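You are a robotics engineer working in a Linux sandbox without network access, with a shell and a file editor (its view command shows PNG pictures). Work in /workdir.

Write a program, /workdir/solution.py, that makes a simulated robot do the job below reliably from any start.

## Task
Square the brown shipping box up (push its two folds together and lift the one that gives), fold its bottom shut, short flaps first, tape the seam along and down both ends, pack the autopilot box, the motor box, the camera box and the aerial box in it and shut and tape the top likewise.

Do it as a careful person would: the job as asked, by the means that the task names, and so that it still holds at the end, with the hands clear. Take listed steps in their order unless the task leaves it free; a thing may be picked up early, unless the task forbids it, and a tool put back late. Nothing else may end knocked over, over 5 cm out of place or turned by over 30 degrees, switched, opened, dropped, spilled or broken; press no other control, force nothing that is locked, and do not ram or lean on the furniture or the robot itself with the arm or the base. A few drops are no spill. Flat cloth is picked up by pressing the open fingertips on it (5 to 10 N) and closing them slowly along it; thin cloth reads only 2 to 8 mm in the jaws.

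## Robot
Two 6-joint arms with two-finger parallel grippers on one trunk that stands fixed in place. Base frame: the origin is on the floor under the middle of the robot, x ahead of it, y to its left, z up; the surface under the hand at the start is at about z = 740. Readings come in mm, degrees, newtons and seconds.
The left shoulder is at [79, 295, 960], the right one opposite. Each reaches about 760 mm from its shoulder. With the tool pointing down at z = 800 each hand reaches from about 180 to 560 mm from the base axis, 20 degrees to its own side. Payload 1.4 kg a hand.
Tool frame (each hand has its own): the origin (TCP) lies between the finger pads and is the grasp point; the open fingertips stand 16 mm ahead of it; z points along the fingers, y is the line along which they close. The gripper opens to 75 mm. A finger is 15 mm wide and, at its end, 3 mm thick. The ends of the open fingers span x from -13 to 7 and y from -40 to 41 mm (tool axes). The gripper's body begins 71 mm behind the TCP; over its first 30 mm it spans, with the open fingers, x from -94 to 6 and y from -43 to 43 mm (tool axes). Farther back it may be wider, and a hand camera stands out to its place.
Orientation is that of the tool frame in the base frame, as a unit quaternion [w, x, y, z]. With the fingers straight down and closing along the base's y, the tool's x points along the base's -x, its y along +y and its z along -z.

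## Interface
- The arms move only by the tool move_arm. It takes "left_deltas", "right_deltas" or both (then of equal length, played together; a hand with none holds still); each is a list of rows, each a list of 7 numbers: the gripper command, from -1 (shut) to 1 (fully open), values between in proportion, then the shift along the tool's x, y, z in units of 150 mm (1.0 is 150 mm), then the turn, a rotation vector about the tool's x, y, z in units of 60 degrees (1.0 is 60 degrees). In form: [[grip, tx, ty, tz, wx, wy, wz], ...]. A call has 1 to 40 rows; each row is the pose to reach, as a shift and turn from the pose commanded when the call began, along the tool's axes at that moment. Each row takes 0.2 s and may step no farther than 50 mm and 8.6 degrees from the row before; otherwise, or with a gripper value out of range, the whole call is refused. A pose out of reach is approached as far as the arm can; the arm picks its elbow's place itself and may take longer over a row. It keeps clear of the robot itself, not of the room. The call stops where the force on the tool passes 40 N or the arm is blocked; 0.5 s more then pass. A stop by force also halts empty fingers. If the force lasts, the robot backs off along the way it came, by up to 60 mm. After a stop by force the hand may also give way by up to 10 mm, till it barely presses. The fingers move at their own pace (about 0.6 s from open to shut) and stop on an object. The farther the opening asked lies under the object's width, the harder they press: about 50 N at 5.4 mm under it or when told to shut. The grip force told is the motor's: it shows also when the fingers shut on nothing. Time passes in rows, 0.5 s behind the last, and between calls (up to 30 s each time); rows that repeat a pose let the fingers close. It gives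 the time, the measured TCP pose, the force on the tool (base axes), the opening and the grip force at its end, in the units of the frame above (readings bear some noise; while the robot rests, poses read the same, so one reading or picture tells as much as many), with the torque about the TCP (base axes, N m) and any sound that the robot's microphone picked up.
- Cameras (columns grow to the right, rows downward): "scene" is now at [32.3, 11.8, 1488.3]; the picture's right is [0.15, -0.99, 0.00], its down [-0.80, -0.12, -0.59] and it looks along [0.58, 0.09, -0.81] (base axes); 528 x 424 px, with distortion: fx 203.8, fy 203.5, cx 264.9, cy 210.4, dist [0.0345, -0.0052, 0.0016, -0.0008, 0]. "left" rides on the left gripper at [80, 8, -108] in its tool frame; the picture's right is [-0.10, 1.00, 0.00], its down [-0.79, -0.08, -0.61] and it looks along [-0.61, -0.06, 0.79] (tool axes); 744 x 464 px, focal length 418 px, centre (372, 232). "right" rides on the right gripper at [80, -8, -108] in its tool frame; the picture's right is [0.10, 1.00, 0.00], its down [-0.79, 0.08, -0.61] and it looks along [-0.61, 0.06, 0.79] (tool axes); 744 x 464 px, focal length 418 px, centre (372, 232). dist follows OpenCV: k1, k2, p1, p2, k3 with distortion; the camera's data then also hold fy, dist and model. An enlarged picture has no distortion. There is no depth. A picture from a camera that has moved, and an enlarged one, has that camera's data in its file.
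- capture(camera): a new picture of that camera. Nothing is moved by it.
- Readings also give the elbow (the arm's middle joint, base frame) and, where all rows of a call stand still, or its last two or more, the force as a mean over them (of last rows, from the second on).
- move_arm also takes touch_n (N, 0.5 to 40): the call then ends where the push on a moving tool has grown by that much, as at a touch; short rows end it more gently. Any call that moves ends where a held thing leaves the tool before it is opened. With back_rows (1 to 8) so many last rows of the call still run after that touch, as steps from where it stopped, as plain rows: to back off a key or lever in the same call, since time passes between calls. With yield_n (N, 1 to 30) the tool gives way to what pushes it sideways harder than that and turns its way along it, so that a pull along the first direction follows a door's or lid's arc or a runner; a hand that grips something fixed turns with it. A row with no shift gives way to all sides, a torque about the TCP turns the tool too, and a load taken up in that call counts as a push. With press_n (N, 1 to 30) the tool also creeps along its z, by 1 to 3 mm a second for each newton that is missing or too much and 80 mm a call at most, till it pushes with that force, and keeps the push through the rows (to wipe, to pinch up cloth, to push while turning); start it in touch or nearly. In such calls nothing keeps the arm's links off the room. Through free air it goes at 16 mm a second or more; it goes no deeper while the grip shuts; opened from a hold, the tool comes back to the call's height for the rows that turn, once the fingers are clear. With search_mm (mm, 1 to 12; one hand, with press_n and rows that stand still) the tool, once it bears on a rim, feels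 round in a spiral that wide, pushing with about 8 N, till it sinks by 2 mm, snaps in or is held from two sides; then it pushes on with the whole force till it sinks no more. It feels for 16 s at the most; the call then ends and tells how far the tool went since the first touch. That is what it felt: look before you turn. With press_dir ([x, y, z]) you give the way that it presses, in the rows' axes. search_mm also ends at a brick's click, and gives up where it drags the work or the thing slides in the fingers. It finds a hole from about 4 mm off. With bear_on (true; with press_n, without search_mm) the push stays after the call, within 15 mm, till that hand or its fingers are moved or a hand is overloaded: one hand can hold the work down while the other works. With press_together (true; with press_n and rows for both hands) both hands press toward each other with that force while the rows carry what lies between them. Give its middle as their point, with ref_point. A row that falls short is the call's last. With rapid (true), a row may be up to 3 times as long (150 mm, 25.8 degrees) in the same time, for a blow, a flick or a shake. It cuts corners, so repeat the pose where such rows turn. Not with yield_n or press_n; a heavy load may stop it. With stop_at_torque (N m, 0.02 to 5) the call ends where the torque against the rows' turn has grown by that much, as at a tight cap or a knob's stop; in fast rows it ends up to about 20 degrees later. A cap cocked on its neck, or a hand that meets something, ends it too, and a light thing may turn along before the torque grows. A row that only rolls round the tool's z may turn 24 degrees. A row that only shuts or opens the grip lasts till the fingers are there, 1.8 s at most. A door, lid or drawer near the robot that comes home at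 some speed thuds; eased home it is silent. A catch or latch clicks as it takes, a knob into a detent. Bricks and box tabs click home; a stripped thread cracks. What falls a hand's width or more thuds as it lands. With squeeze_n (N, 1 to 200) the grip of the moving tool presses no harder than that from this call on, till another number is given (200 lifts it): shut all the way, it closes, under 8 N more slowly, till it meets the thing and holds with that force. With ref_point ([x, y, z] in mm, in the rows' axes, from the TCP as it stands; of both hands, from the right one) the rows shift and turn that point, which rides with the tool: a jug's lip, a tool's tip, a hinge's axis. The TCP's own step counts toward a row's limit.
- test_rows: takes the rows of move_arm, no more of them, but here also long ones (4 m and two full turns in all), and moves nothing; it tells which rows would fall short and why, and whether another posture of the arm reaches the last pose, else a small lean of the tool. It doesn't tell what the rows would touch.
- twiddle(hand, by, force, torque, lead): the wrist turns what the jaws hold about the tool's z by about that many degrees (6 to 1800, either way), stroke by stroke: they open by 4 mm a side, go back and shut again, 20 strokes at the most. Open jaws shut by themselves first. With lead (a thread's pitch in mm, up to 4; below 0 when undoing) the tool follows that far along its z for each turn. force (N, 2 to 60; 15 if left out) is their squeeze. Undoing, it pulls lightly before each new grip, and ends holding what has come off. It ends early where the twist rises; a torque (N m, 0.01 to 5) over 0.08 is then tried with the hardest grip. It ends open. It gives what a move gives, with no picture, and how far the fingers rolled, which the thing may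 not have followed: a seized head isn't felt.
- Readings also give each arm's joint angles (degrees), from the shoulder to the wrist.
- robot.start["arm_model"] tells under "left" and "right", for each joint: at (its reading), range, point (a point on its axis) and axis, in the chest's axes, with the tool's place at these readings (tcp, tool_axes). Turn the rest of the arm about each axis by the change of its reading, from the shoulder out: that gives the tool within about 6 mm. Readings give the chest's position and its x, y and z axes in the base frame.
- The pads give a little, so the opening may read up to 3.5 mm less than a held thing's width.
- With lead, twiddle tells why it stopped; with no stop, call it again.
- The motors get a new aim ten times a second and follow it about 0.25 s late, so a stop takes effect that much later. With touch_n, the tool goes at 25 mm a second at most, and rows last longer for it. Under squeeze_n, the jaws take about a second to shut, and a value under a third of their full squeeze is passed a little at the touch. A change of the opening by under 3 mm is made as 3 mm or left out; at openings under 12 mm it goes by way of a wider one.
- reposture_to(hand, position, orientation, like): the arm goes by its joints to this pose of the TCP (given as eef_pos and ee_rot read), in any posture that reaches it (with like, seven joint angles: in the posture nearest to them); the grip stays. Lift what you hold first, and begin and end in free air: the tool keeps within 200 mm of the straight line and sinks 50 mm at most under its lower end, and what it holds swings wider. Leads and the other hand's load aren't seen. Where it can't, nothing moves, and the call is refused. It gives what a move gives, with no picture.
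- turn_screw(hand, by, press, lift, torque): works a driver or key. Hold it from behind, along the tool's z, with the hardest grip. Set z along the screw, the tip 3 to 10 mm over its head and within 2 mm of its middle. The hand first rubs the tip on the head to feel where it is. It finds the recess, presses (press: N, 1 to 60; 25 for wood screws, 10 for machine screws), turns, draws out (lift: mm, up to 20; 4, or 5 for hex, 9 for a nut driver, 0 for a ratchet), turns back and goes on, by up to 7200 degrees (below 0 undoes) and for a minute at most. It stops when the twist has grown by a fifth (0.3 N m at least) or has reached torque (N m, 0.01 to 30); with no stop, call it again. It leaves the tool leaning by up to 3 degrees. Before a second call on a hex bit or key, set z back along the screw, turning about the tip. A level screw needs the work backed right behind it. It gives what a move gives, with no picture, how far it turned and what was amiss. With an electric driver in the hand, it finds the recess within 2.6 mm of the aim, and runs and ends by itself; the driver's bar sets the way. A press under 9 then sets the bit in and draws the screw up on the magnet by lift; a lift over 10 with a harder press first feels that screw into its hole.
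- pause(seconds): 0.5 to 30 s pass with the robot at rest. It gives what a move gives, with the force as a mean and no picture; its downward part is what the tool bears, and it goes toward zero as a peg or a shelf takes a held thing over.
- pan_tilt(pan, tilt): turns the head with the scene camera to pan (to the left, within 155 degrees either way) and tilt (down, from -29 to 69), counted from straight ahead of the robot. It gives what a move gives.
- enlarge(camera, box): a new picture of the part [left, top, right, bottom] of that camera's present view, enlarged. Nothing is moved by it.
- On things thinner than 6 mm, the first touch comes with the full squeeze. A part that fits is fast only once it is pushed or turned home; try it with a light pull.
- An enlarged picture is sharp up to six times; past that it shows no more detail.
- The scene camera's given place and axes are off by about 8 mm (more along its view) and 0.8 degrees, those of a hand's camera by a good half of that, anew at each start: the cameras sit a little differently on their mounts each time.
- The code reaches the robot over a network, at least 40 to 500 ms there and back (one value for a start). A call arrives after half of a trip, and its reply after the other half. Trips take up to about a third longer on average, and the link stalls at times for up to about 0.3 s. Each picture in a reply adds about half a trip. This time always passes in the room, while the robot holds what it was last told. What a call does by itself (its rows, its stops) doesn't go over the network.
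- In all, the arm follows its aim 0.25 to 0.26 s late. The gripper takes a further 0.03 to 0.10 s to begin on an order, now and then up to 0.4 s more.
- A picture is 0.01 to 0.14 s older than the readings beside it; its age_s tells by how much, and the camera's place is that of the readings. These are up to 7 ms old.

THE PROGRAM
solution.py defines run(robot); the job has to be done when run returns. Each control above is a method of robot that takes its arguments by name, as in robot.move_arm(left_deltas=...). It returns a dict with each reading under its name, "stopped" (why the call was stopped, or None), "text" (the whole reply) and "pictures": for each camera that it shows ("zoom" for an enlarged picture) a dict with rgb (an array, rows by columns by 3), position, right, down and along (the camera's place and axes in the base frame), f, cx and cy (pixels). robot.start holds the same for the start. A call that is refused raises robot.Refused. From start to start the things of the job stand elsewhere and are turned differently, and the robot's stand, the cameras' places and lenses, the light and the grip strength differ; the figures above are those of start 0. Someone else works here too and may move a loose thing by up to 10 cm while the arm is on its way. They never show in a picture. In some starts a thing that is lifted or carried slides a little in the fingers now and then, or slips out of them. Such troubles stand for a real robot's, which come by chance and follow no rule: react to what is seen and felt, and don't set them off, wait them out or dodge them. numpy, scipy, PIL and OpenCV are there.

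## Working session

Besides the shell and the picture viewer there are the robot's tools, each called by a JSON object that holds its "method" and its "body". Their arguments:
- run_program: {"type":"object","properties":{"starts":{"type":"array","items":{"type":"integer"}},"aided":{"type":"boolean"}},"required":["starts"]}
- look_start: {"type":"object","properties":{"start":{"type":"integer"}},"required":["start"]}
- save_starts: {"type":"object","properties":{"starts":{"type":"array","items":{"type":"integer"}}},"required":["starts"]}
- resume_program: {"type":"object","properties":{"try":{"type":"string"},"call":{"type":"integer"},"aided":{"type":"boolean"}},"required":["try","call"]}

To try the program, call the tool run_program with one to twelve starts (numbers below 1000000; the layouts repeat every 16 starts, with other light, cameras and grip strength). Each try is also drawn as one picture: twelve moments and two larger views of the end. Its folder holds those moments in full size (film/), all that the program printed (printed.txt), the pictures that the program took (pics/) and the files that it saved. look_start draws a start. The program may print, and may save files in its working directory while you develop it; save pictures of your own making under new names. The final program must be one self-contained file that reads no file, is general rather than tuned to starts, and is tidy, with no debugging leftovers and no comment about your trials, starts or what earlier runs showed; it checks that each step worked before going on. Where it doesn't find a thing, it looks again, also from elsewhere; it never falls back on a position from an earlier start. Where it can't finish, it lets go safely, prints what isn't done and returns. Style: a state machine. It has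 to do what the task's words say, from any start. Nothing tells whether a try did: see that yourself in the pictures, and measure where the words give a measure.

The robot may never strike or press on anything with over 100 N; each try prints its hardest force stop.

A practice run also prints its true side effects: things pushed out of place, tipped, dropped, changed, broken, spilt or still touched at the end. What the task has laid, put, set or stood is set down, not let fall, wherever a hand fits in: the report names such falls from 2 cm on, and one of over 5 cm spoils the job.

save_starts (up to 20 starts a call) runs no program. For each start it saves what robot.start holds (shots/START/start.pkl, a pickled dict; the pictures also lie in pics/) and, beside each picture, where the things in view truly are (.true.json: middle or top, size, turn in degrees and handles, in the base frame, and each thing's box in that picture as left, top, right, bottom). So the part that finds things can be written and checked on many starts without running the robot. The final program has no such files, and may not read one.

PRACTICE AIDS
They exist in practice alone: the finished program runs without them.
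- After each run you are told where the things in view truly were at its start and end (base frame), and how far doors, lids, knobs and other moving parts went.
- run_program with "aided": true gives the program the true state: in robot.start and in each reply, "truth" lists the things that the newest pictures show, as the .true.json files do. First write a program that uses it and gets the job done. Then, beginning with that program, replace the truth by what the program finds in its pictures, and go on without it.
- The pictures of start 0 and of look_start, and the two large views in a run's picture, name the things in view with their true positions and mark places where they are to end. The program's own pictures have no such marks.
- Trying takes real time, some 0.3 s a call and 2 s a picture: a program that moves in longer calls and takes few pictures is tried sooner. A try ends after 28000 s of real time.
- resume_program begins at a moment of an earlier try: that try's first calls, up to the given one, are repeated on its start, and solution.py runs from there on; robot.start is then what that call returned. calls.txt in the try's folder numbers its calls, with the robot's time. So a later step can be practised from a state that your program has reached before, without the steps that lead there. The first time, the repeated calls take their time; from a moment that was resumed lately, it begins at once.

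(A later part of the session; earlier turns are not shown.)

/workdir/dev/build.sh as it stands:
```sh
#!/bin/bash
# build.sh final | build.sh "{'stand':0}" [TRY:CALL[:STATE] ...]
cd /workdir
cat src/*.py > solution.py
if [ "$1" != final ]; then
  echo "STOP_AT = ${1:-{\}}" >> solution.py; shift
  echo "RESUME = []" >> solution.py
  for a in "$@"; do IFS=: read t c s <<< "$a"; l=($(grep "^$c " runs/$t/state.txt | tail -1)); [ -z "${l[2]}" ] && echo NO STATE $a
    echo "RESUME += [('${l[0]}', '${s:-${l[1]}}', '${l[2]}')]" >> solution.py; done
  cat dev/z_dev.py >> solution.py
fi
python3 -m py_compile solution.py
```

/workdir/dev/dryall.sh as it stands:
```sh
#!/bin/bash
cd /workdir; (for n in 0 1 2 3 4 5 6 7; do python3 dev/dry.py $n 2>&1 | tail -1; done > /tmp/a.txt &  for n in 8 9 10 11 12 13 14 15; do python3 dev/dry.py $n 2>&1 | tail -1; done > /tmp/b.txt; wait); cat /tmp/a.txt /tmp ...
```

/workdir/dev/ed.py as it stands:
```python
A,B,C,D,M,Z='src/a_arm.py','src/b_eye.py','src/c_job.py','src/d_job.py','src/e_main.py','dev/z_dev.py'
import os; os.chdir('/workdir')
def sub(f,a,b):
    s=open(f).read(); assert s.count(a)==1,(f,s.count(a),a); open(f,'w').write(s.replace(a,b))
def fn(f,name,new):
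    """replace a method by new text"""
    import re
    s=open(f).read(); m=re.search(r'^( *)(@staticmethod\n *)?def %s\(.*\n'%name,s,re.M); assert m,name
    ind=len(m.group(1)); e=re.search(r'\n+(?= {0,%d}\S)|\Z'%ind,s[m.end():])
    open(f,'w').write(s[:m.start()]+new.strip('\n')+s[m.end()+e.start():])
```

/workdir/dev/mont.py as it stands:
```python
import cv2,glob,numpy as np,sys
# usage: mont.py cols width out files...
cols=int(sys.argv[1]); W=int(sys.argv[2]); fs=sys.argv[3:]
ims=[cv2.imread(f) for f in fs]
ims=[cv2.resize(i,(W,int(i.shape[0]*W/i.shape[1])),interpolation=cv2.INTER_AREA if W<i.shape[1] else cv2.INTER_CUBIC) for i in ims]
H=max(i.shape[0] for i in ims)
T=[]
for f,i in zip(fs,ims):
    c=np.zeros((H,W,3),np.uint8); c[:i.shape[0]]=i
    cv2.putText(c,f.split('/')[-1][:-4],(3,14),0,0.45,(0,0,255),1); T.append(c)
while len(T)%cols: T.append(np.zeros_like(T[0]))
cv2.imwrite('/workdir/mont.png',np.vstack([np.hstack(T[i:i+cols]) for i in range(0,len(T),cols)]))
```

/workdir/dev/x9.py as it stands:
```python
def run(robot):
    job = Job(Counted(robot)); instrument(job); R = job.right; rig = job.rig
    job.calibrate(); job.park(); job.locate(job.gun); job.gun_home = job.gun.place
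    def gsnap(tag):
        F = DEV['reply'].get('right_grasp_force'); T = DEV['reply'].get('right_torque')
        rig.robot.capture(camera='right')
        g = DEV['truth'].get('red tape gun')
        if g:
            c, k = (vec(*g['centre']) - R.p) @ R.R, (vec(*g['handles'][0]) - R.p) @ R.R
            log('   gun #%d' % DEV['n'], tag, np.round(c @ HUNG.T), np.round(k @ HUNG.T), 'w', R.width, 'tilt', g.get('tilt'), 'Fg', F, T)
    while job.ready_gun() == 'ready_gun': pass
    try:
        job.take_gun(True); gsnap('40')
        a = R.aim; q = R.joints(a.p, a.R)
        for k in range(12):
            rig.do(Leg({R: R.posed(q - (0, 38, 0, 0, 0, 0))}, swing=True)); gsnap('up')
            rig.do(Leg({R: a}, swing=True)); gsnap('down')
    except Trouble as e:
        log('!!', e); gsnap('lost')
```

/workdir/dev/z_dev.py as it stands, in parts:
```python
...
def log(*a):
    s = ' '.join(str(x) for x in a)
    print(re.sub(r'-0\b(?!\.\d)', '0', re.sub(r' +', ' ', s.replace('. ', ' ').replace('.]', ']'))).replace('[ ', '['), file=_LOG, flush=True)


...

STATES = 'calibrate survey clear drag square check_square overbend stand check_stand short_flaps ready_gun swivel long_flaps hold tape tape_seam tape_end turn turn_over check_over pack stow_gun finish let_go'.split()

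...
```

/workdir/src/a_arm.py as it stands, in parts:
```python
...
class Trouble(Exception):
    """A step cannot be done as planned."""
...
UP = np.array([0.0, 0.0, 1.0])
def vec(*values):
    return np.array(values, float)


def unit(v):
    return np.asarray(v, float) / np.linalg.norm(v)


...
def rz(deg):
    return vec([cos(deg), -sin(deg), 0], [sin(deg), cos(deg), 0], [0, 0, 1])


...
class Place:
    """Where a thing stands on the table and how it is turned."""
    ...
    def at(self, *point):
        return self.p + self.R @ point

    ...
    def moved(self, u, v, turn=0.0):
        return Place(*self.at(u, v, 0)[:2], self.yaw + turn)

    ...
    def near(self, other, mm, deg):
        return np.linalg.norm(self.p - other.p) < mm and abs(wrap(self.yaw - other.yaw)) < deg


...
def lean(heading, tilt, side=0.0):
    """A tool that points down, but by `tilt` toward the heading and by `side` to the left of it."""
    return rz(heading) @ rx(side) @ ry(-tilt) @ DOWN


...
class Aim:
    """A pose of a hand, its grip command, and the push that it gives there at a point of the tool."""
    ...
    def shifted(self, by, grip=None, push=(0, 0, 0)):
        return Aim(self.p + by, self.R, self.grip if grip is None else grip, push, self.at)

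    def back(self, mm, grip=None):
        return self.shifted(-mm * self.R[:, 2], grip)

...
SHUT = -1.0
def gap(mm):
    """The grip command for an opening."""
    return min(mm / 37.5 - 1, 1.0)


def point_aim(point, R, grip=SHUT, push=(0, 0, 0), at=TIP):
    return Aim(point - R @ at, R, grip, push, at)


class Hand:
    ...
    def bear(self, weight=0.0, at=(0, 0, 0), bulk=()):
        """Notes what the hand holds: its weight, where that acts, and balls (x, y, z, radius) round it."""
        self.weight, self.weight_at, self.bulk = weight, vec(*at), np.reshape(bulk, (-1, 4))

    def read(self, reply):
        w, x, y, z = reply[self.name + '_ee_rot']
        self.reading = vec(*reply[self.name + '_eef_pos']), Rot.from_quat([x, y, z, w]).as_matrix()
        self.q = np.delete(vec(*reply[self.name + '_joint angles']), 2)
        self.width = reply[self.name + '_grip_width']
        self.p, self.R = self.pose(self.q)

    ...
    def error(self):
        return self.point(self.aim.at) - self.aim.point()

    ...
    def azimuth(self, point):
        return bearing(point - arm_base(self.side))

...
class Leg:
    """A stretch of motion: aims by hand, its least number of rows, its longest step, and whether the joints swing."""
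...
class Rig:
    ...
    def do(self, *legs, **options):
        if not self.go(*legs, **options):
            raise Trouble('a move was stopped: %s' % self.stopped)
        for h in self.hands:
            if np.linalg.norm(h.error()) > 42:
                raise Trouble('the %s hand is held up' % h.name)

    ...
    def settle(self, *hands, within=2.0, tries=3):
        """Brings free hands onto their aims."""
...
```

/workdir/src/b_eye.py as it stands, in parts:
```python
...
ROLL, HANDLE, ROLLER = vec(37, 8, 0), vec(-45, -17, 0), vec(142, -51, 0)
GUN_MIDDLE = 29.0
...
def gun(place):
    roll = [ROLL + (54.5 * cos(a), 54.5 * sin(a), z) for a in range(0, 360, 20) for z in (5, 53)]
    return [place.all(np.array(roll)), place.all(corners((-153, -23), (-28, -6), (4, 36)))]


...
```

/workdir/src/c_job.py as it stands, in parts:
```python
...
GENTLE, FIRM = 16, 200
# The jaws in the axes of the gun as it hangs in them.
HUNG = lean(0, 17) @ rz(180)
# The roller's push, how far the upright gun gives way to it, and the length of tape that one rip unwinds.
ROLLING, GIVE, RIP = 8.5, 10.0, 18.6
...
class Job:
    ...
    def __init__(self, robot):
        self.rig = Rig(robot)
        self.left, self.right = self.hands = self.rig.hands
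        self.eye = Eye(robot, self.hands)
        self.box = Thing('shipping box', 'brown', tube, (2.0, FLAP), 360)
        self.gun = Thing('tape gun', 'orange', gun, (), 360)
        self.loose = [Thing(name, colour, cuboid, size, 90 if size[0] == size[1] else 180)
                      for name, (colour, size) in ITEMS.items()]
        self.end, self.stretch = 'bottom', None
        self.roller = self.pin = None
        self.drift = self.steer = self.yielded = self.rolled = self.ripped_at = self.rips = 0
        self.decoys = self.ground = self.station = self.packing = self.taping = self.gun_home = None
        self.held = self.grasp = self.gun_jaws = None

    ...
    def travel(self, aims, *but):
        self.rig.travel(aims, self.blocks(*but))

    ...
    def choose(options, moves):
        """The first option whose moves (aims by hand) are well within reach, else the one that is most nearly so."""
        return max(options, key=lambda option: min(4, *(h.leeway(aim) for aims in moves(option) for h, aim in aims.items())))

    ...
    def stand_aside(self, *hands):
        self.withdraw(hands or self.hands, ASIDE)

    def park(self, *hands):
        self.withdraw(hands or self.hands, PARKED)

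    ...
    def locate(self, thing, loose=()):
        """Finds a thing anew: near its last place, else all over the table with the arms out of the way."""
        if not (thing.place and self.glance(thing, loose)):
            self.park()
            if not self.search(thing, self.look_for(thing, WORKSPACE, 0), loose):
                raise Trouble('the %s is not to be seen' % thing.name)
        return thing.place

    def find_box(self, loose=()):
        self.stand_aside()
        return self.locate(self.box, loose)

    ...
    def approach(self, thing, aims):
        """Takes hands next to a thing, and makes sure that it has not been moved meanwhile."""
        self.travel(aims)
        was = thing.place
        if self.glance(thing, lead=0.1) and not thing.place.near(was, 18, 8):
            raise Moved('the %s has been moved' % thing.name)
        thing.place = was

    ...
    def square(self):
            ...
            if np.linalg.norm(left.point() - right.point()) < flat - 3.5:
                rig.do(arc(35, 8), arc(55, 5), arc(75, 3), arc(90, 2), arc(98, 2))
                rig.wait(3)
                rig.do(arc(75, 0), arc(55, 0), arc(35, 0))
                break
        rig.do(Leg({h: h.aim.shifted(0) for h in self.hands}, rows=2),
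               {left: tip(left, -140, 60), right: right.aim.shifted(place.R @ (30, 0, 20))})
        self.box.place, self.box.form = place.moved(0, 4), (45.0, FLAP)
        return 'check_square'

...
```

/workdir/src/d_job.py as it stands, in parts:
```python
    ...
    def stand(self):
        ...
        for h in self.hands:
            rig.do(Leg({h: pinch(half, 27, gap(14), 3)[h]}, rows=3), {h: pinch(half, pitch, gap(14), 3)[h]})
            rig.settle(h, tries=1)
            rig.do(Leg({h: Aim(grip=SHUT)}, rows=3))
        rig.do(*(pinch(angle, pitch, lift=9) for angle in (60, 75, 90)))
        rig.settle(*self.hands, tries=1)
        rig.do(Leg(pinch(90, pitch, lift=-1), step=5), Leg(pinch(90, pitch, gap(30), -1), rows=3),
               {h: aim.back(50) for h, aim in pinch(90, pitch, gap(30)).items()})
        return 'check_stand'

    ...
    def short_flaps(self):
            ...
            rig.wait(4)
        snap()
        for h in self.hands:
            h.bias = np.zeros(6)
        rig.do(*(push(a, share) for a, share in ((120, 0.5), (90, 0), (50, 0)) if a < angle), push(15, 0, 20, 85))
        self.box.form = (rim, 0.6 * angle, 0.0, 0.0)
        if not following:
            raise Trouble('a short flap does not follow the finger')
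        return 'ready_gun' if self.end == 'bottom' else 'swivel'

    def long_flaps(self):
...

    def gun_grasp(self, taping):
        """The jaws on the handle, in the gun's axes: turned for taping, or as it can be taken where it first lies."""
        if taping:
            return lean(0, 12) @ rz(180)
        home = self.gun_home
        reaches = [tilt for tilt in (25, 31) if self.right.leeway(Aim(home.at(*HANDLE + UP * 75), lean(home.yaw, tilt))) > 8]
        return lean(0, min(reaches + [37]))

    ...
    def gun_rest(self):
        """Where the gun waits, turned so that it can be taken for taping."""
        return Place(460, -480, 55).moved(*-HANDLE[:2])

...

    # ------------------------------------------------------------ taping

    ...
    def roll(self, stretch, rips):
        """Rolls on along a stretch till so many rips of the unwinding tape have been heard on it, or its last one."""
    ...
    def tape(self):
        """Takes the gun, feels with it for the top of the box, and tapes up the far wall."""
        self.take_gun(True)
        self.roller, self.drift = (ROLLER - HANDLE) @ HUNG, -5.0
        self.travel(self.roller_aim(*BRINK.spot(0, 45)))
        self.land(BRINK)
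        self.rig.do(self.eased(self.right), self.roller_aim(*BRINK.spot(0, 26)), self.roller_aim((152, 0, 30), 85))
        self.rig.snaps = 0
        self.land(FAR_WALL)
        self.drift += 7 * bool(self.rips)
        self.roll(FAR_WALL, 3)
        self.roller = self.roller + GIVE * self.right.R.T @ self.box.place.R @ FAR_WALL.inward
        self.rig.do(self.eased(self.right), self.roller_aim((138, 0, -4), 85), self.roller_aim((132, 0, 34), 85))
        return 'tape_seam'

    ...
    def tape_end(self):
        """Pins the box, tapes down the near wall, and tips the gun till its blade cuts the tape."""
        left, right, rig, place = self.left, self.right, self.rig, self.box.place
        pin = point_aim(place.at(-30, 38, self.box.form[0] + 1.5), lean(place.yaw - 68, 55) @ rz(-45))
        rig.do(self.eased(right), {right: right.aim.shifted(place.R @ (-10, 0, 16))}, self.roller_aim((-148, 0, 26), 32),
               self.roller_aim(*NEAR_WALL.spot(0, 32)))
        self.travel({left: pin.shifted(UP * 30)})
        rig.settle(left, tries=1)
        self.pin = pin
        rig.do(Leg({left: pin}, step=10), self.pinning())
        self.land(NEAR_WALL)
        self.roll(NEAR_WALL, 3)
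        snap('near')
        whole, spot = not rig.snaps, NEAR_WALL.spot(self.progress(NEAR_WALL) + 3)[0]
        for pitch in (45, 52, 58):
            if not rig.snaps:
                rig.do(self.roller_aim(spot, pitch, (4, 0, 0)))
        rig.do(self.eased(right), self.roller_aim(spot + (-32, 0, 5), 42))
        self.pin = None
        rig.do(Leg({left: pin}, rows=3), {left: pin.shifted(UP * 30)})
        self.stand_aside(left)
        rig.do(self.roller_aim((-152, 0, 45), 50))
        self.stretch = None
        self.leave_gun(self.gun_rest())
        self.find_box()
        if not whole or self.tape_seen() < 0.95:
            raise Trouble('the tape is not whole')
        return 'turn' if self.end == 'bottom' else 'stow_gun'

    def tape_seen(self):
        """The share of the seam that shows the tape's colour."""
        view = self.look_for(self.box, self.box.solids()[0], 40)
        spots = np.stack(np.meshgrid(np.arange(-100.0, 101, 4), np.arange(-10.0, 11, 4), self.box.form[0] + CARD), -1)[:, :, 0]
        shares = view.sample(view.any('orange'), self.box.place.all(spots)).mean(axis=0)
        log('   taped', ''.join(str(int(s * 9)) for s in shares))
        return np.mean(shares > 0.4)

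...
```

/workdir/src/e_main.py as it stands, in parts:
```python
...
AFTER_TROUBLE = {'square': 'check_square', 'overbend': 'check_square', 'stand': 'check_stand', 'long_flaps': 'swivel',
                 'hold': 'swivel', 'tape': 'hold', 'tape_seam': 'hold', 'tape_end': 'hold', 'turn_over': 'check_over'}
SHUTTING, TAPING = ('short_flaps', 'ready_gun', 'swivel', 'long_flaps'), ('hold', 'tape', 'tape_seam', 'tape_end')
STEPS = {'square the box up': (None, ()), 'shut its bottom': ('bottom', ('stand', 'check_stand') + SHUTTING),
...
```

{"method": "run_program", "body": {"starts": [19,5], "aided": true}}

```text
start 19: the program ran to its end; ended at 156 s after 109 calls; force stops 0; side effects: spares gun is still touched; picture: runs/084_start19/film.png
truly, at the start (base frame, mm): brown shipping box middle [433.0, -65.0, 742.0], turned -90.0 degrees; autopilot box middle [334.0, 151.0, 755.0], turned 113.0 degrees; brown shipping box inside top [389.0, -65.0, 818.0], turned -90.0 degrees; motor box middle [576.0, 229.0, 760.0], turned 79.0 degrees; camera box middle [478.0, 144.0, 757.0], turned 5.0 degrees; aerial box middle [615.0, 132.0, 755.0], turned -86.0 degrees; brown shipping box left bottom flap middle [348.0, -29.0, 748.0], turned to 0.0 degrees (shut 90.0, open 0.0); brown shipping box front bottom flap middle [344.0, -65.0, 742.0], turned to 0.0 degrees (shut 90.0, open 0.0); brown shipping box left wall middle [433.0, -29.0, 748.0], turned to 2.0 degrees (shut 90.0, open 0.0); brown shipping box back bottom flap middle [344.0, -215.0, 751.0], turned to 0.0 degrees (shut 90.0, open 0.0); brown shipping box left top flap middle [518.0, -29.0, 748.0], turned to 0.0 degrees (shut 90.0, open 0.0); brown shipping box back wall middle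 [433.0, -214.0, 751.0], turned to 178.0 degrees (shut 90.0, open 0.0); brown shipping box front top flap middle [522.0, -65.0, 742.0], turned to 0.0 degrees (shut 90.0, open 0.0); brown shipping box back top flap middle [522.0, -214.0, 751.0], turned to 0.0 degrees (shut 90.0, open 0.0)
truly, at the end (base frame, mm): brown shipping box middle [433.0, -65.0, 742.0], turned -90.0 degrees; autopilot box middle [334.0, 151.0, 755.0], turned 113.0 degrees; brown shipping box inside top [389.0, -65.0, 818.0], turned -90.0 degrees; motor box middle [576.0, 229.0, 760.0], turned 79.0 degrees; camera box middle [478.0, 144.0, 757.0], turned 5.0 degrees; aerial box middle [615.0, 132.0, 755.0], turned -86.0 degrees; red tape gun middle [477.0, -442.0, 821.0], turned 54.0 degrees; brown shipping box back wall middle [433.0, -214.0, 751.0], turned to 178.0 degrees (shut 90.0, open 0.0); brown shipping box back top flap middle [522.0, -214.0, 751.0], turned to 0.0 degrees (shut 90.0, open 0.0); brown shipping box back bottom flap middle [344.0, -215.0, 751.0], turned to 0.0 degrees (shut 90.0, open 0.0); brown shipping box front top flap middle [522.0, -65.0, 742.0], turned to 0.0 degrees (shut 90.0, open 0.0); brown shipping box front bottom flap middle [344.0, -65.0, 742.0], turned to 0.0 degrees (shut 90.0, open 0.0)
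truly, parts that move: brown shipping box left bottom flap turns from 90 (shut) to 0 (open) degrees: 0 at the start, 0 to 0 on the way, 0 at the end; brown shipping box front bottom flap turns from 90 (shut) to 0 (open) degrees: 0 at the start, 0 to 0 on the way, 0 at the end; brown shipping box left wall turns from 90 (shut) to 0 (open) degrees: 2 at the start, 2 to 2 on the way, 2 at the end; brown shipping box back bottom flap turns from 90 (shut) to 0 (open) degrees: 0 at the start, 0 to 0 on the way, 0 at the end; brown shipping box left top flap turns from 90 (shut) to 0 (open) degrees: 0 at the start, 0 to 0 on the way, 0 at the end; brown shipping box back wall turns from 90 (shut) to 0 (open) degrees: 178 at the start, 178 to 178 on the way, 178 at the end; brown shipping box front top flap turns from 90 (shut) to 0 (open) degrees: 0 at the start, 0 to 0 on the way, 0 at the end; brown shipping box back top flap turns from 90 (shut) to 0 (open) degrees: 0 at the start, 0 to 0 on the way, 0 at the end

start 5: the program ran to its end; ended at 131 s after 114 calls; force stops 0; side effects: spares gun is still touched; picture: runs/084_start5/film.png
truly, at the start (base frame, mm): brown shipping box middle [365.0, -161.0, 742.0], turned -78.0 degrees; autopilot box middle [351.0, 182.0, 755.0], turned -93.0 degrees; brown shipping box inside top [321.0, -170.0, 818.0], turned -78.0 degrees; motor box middle [647.0, 125.0, 760.0], turned 15.0 degrees; camera box middle [528.0, 95.0, 757.0], turned -65.0 degrees; aerial box middle [477.0, 302.0, 755.0], turned -38.0 degrees; brown shipping box left bottom flap middle [274.0, -144.0, 748.0], turned to 0.0 degrees (shut 90.0, open 0.0); brown shipping box left wall middle [357.0, -126.0, 748.0], turned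 to 2.0 degrees (shut 90.0, open 0.0); brown shipping box front bottom flap middle [278.0, -179.0, 742.0], turned to 0.0 degrees (shut 90.0, open 0.0); brown shipping box left top flap middle [441.0, -109.0, 748.0], turned to 0.0 degrees (shut 90.0, open 0.0); brown shipping box front top flap middle [452.0, -142.0, 742.0], turned to 0.0 degrees (shut 90.0, open 0.0); brown shipping box back bottom flap middle [309.0, -326.0, 751.0], turned to 0.0 degrees (shut 90.0, open 0.0); brown shipping box back wall middle [396.0, -307.0, 751.0], turned to 178.0 degrees (shut 90.0, open 0.0); brown shipping box back top flap middle [483.0, -289.0, 751.0], turned to 0.0 degrees (shut 90.0, open 0.0)
truly, at the end (base frame, mm): autopilot box middle [351.0, 182.0, 755.0], turned -93.0 degrees; brown shipping box inside top [321.0, -170.0, 818.0], turned -78.0 degrees; motor box middle [647.0, 125.0, 760.0], turned 15.0 degrees; camera box middle [528.0, 95.0, 757.0], turned -65.0 degrees; aerial box middle [477.0, 302.0, 755.0], turned -38.0 degrees; red tape gun middle [478.0, -439.0, 804.0], turned 55.0 degrees; brown shipping box right wall middle [403.0, -342.0, 744.0], turned to 2.0 degrees (shut 90.0, open 0.0); brown shipping box back wall middle [396.0, -307.0, 751.0], turned to 178.0 degrees (shut 90.0, open 0.0); brown shipping box right bottom flap middle [320.0, -359.0, 744.0], turned to 0.0 degrees (shut 90.0, open 0.0); brown shipping box back top flap middle [483.0, -289.0, 751.0], turned to 0.4 degrees (shut 90.0, open 0.0); brown shipping box back bottom flap middle [309.0, -326.0, 751.0], turned to 0.0 degrees (shut 90.0, open 0.0); brown shipping box front top flap middle [452.0, -142.0, 742.0], turned to -0.0 degrees (shut 90.0, open 0.0); brown shipping box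 front bottom flap middle [278.0, -179.0, 742.0], turned to -0.0 degrees (shut 90.0, open 0.0); brown shipping box left wall middle [357.0, -126.0, 748.0], turned to 2.0 degrees (shut 90.0, open 0.0); brown shipping box left top flap middle [441.0, -109.0, 748.0], turned to 0.0 degrees (shut 90.0, open 0.0); leaflet middle [767.0, -231.0, 873.0], turned -103.0 degrees
truly, parts that move: brown shipping box left bottom flap turns from 90 (shut) to 0 (open) degrees: 0 at the start, 0 to 0 on the way, 0 at the end; brown shipping box left wall turns from 90 (shut) to 0 (open) degrees: 2 at the start, 2 to 2 on the way, 2 at the end; brown shipping box front bottom flap turns from 90 (shut) to 0 (open) degrees: 0 at the start, 0 to 0 on the way, -0 at the end; brown shipping box left top flap turns from 90 (shut) to 0 (open) degrees: 0 at the start, 0 to 0 on the way, 0 at the end; brown shipping box front top flap turns from 90 (shut) to 0 (open) degrees: 0 at the start, 0 to 0 on the way, -0 at the end; brown shipping box back bottom flap turns from 90 (shut) to 0 (open) degrees: 0 at the start, 0 to 0 on the way, 0 at the end; brown shipping box back wall turns from 90 (shut) to 0 (open) degrees: 178 at the start, 178 to 178 on the way, 178 at the end; brown shipping box back top flap turns from 90 (shut) to 0 (open) degrees: 0 at the start, 0 to 0.4 on the way, 0.4 at the end
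```

```bash
cd /workdir; for s in 19 5; do grep -h "gun #.*\(down\|lost\| 40 \)\|STOP\|!!" runs/084_start$s/log.txt | cut -c1-150; done
```

```text
 gun #61 40 [45 17 5] [-49 2 -2] w 21.8 tilt 1 Fg 54.1 [-0.3, 0.11, 0.0]
 gun #63 up [41 16 9] [-53 1 2] w 21.8 tilt 40 Fg 53.9 [-0.35, 0.09, -0.02]
 gun #65 down [43 15 6] [-51 1 -2] w 21.8 tilt 2 Fg 53.9 [-0.23, 0.12, -0.02]
 gun #67 up [41 15 8] [-52 1 2] w 21.8 tilt 40 Fg 53.9 [-0.33, 0.07, -0.03]
 gun #69 down [43 16 5] [-50 1 -1] w 21.8 tilt 1 Fg 53.5 [-0.27, 0.13, -0.02]
 gun #73 down [43 16 5] [-51 1 -2] w 21.8 tilt 1 Fg 54.5 [-0.19, 0.14, 0.0]
 gun #75 up [41 16 10] [-53 2 2] w 21.8 tilt 40 Fg 53.9 [-0.35, 0.08, -0.04]
 gun #77 down [43 16 5] [-50 0 -1] w 21.8 tilt 1 Fg 54.3 [-0.21, 0.15, 0.05]
 gun #79 up [41 15 9] [-53 2 1] w 21.8 tilt 40 Fg 53.7 [-0.35, 0.08, -0.05]
 gun #81 down [44 16 5] [-50 1 -1] w 21.8 tilt 2 Fg 54.0 [-0.22, 0.14, 0.03]
 gun #83 up [41 16 9] [-53 2 2] w 21.8 tilt 40 Fg 55.3 [-0.33, 0.14, 0.01]
 gun #85 down [44 15 6] [-50 1 -1] w 21.8 tilt 1 Fg 54.4 [-0.18, 0.11, -0.03]
 gun #87 up [42 17 8] [-52 3 2] w 21.8 tilt 40 Fg 53.9 [-0.36, 0.05, 0.0]
 gun #89 down [43 16 6] [-50 1 -2] w 21.8 tilt 1 Fg 54.4 [-0.23, 0.14, 0.0]
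 gun #91 up [41 15 9] [-52 1 2] w 21.8 tilt 40 Fg 54.4 [-0.38, 0.12, -0.01]
 gun #93 down [44 15 6] [-50 1 -1] w 21.8 tilt 2 Fg 54.2 [-0.22, 0.14, 0.05]
 gun #95 up [41 16 9] [-53 2 1] w 21.8 tilt 40 Fg 54.4 [-0.38, 0.12, -0.04]
 gun #97 down [44 15 5] [-50 1 -1] w 21.8 tilt 2 Fg 54.1 [-0.24, 0.12, 0.03]
 gun #101 down [44 15 6] [-50 0 -1] w 21.8 tilt 2 Fg 54.4 [-0.21, 0.14, 0.02]
 gun #103 up [42 16 9] [-52 2 1] w 21.8 tilt 40 Fg 54.0 [-0.35, 0.09, 0.0]
 gun #105 down [44 15 5] [-50 1 -1] w 21.8 tilt 1 Fg 54.2 [-0.18, 0.14, 0.04]
 gun #109 down [43 15 5] [-51 1 -2] w 21.8 tilt 1 Fg 54.1 [-0.29, 0.19, 0.07]
 gun #66 40 [43 20 5] [-50 2 -9] w 21.9 tilt 4 Fg 56.0 [-0.3, 0.13, 0.06]
 gun #68 up [41 21 8] [-52 4 -6] w 21.9 tilt 40 Fg 56.7 [-0.35, 0.02, 0.0]
 gun #70 down [43 20 6] [-49 2 -8] w 21.9 tilt 4 Fg 56.0 [-0.28, 0.16, 0.06]
 gun #72 up [42 22 7] [-51 4 -6] w 21.9 tilt 40 Fg 56.0 [-0.36, 0.08, -0.03]
 gun #74 down [43 19 5] [-50 2 -9] w 21.9 tilt 5 Fg 55.9 [-0.27, 0.09, 0.03]
 gun #78 down [43 19 4] [-50 2 -7] w 21.9 tilt 2 Fg 56.0 [-0.26, 0.08, 0.01]
 gun #80 up [43 22 2] [-50 4 -2] w 21.9 tilt 40 Fg 56.2 [-0.33, 0.1, -0.05]
 gun #82 down [44 20 0] [-50 2 -4] w 21.9 tilt 2 Fg 56.1 [-0.36, 0.13, 0.0]
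 gun #86 down [46 20 1] [-47 2 -4] w 21.9 tilt 2 Fg 56.2 [-0.32, 0.12, -0.04]
 gun #88 up [43 22 1] [-50 5 -2] w 21.9 tilt 40 Fg 56.1 [-0.33, 0.16, 0.04]
 gun #90 down [44 20 0] [-49 2 -4] w 21.9 tilt 2 Fg 55.5 [-0.31, 0.16, 0.03]
 gun #92 up [43 22 2] [-50 4 -1] w 21.9 tilt 40 Fg 56.1 [-0.32, 0.04, -0.02]
 gun #94 down [44 19 0] [-48 2 -4] w 21.9 tilt 2 Fg 56.0 [-0.33, 0.14, 0.04]
 gun #96 up [43 22 0] [-51 4 0] w 21.9 tilt 40 Fg 55.9 [-0.28, 0.09, 0.0]
 gun #98 down [44 19 -3] [-49 2 -3] w 21.9 tilt 4 Fg 56.2 [-0.28, 0.06, 0.06]
 gun #100 up [42 22 -1] [-51 5 0] w 21.9 tilt 40 Fg 55.9 [-0.31, 0.13, 0.01]
 gun #102 down [45 19 -2] [-49 2 -2] w 21.9 tilt 4 Fg 56.1 [-0.32, 0.1, 0.0]
 gun #104 up [42 22 0] [-52 5 0] w 21.9 tilt 40 Fg 55.7 [-0.29, 0.05, 0.04]
 gun #106 down [44 19 -5] [-50 2 1] w 21.9 tilt 8 Fg 55.8 [-0.32, 0.08, 0.0]
 gun #108 up [45 22 -4] [-49 5 3] w 21.9 tilt 40 Fg 56.1 [-0.32, 0.07, -0.02]
 gun #110 down [44 19 -6] [-49 2 1] w 21.9 tilt 8 Fg 55.6 [-0.31, 0.11, 0.03]
 gun #114 down [44 19 -6] [-49 2 1] w 21.9 tilt 8 Fg 55.6 [-0.3, 0.11, -0.02]
```

```bash
cd /workdir; ls runs/082_start19/film | tail -3; python3 dev/mont.py 2 560 runs/082_start19/film/$(ls runs/082_start19/film | tail -2 | head -1) runs/082_start19/film/$(ls runs/082_start19/film | tail -1)
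```

```text
09_78s.png
10_89s.png
11_90s.png
```

View /workdir/mont.png

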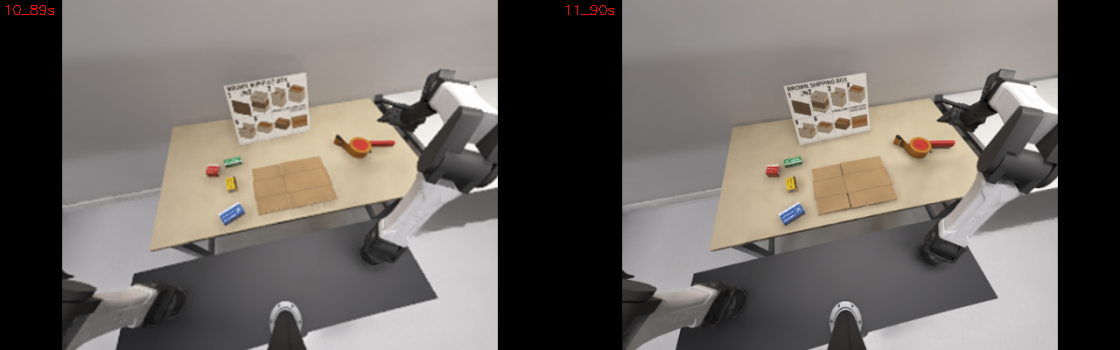

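```bash
cd /workdir
python3 - <<'E'
exec(open('/workdir/dev/ed.py').read())
s=open(D).read()
a=s.index("    def gun_grasp(self"); b=s.index("    # ------------------------------------------------------------ taping")
s=s[:a]+'''    @staticmethod
    def gun_aim(place, jaws, grip):
        return Aim(place.at(*HANDLE + UP * GUN_MIDDLE), place.R @ jaws, grip)

    def take_gun(self, jaws):
        h, rig = self.right, self.rig
        down = self.gun_aim(self.gun.place, jaws, gap(60))
        self.approach(self.gun, {h: down.back(60)})
        rig.settle(h)
        rig.do(Leg({h: down}, step=18))
        rig.settle(h, tries=2)
        if h.error()[2] < 9:
            rig.do(Leg({h: Aim(grip=SHUT)}, rows=4))
        if not 16 < h.width < 28:
            rig.do(Leg({h: Aim(grip=gap(60))}, rows=3), {h: down.back(60)})
            raise Trouble('the tape gun was missed')
        parts = vec([*ROLL, 50], [*ROLLER, 20], [105, -30, 0, 30], [-140, -17, 0, 20], [-95, -17, 0, 20])
        h.bear(5.5, vec(55, 17, 0) @ jaws, np.c_[(parts[:, :3] - HANDLE) @ jaws, parts[:, 3]])
        self.held, self.gun_jaws = self.gun, jaws
        rig.do(Leg({h: down.shifted(UP * 40, SHUT)}, rows=3))

    def leave_gun(self, place):
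        h, rig = self.right, self.rig
        down = self.gun_aim(place, self.gun_jaws, SHUT)
        self.travel({h: down.shifted(UP * 40)})
        rig.settle(h, tries=1)
        rig.do(Leg({h: down}, step=8))
        h.bear()
        self.gun.place, self.held = place, None
        rig.do(Leg({h: down}, rows=2), Leg({h: Aim(grip=gap(60))}, rows=3), {h: down.back(70, gap(60))})
        self.stand_aside(h)

    def move_gun(self, goal):
        """Carries the gun to a place or, if it lies out of the hand's grasp, drags it nearer by its roll."""
        h, rig, place = self.right, self.rig, self.gun.place

        def leeway(jaws):
            return h.leeway(*(self.gun_aim(p, jaws, SHUT).shifted(UP * z) for p in (place, goal) for z in (0, 46)))

        def tip(tilt, share, z, press=0.0):
            point = place.at(*ROLL + UP * (2 * GUN_MIDDLE + z)) + way * share
            return {h: point_aim(point, lean(h.azimuth(point), tilt), SHUT, press * (0.55 * unit(way) - UP))}

        jaws = max(CARRYING, key=lambda jaws: min(leeway(jaws), 8))
        if leeway(jaws) > -3:
            self.take_gun(jaws)
            self.leave_gun(goal)
            return
        way = goal.at(*ROLL) - place.at(*ROLL)
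        way = way * min(1.0, 130 / np.linalg.norm(way))
        tip = partial(tip, self.choose(range(10, 65, 6), lambda tilt: [tip(tilt, s, z) for s in (0, 1) for z in (0, 40)]))
        self.approach(self.gun, tip(0, 40))
        rig.do(tip(0, 16), Leg(tip(0, -6, 2), step=5), Leg(tip(1, -6, 9), step=10), Leg(tip(1, -6), rows=2), tip(1, 40))

    def gun_at(self, place, mm, deg):
        self.park(self.right)
        return self.locate(self.gun).near(place, mm, deg)

    def ready_gun(self):
        """Lays the gun so that it can be taken for taping."""
        if self.gun_at(GUN_REST, 40, 14):
            return 'swivel'
        self.move_gun(GUN_REST)
        return 'ready_gun'

    def stow_gun(self):
        if self.gun_at(self.gun_home, 25, 12):
            return 'finish'
        self.move_gun(self.gun_home)
        return 'stow_gun'

'''+s[b:]
open(D,'w').write(s)
sub(C,"""# The jaws in the axes of the gun as it hangs in them.
HUNG = lean(0, 17) @ rz(180)
""","""GUN_REST = Place(460, -480, 55).moved(*-HANDLE[:2])
# The jaws in the axes of the gun: as it is taken for taping, as it then hangs in them, and as it can be carried.
TAKEN, HUNG = lean(0, 12) @ rz(180), lean(0, 17) @ rz(180)
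CARRYING = lean(0, 25), lean(0, 31), lean(0, 37), TAKEN
""")
sub(D,"""        self.take_gun(True)
""","""        self.take_gun(TAKEN)
""")
sub(D,"""        whole, spot = not rig.snaps, NEAR""","""        self.whole, spot = not rig.snaps, NEAR""")
sub(D,"""        self.stretch = None
        self.leave_gun(self.gun_rest())
        self.find_box()
        if not whole or self.tape_seen() < 0.95:
            raise Trouble('the tape is not whole')
        return 'turn' if self.end == 'bottom' else 'stow_gun'
""","""        self.stretch = None
        return 'check_tape'

    def check_tape(self):
        \"\"\"Puts the gun down. The tape must show all along the seam, and not have snapped before it was cut.\"\"\"
        if self.held:
            self.leave_gun(GUN_REST)
        self.find_box()
        if not self.whole or self.tape_seen() < 0.95:
            return 'ready_gun'
        return 'turn' if self.end == 'bottom' else 'stow_gun'
""")
sub(D,"""        return 'ready_gun' if self.end == 'bottom' else 'swivel'
""","""        return 'ready_gun'
""")
sub(C,"self.end, self.stretch = 'bottom', None","self.end, self.stretch, self.whole = 'bottom', None, False")
sub(M,"""'hold': 'swivel', 'tape': 'hold', 'tape_seam': 'hold', 'tape_end': 'hold', 'turn_over': 'check_over'}""","""'hold': 'swivel', 'tape': 'ready_gun', 'tape_seam': 'ready_gun', 'tape_end': 'ready_gun',
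                 'turn_over': 'check_over'}""")
sub(M,"""SHUTTING, TAPING = ('short_flaps', 'ready_gun', 'swivel', 'long_flaps'), ('hold', 'tape', 'tape_seam', 'tape_end')""","""SHUTTING = 'short_flaps', 'ready_gun', 'swivel', 'long_flaps'
TAPING = 'hold', 'tape', 'tape_seam', 'tape_end', 'check_tape'""")
sub(Z,"tape_end turn","tape_end check_tape turn")
E
grep -n "gun_rest\|gun_grasp" src/*.py dev/dry.py; dev/build.sh "{}"; Z=1 dev/dryall.sh
```

```text
0 cpu9 t816 c4 d2 p7 finish 
1 cpu9 t827 c5 d3 p5 finish 
2 cpu8 t807 c5 d2 p5 finish 
3 cpu8 t804 c4 d2 p6 finish 
4 cpu8 t759 c3 d2 p5 finish 
5 cpu8 t780 c3 d2 p6 finish 
6 cpu7 t811 c5 d2 p5 finish 
7 cpu9 t806 c4 d2 p6 finish 
8 cpu9 t759 c2 d2 p6 finish 
9 cpu9 t809 c5 d2 p5 finish 
10 cpu9 t788 c4 d3 p5 finish 
11 cpu8 t809 c5 d2 p5 finish 
12 cpu8 t732 c2 d2 p5 finish 
13 cpu10 t816 c4 d2 p7 finish 
14 cpu8 t823 c4 d3 p6 finish 
15 cpu9 t797 c4 d2 p6 finish 
```

```bash
cd /workdir; dev/build.sh "{'!':3}"; cat > dev/sm.py <<'E'
# sm.py RUN : one summary per start of a batch
import sys,glob,re
for d in sorted(glob.glob('/workdir/runs/%s_*'%sys.argv[1])):
    L=open(d+'/log.txt').read().splitlines(); out=[]; last=None; n=0
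    for l in L:
        if l.startswith('=='):
            w=l.split(); st=w[1]
            if st in('calibrate','survey','check_square','let_go','tape_seam','tape_end','check_stand','check_over'): continue
            if st==last: out[-1]+='+'
            else: out.append(st+(w[2] if len(w)>2 else '')+(w[3] if st=='end' else ''))
            last=st
        elif l.startswith('!!'): out.append('\n   !! '+re.sub(r'; the commanded.*?\[|\[\(','',l[3:].replace('Trouble ','').replace('a move was stopped: ',''))[:150]+'\n  '); last=None
    print(d.split('/')[-1],' '.join(out))
E
```

```text
(no output)
```

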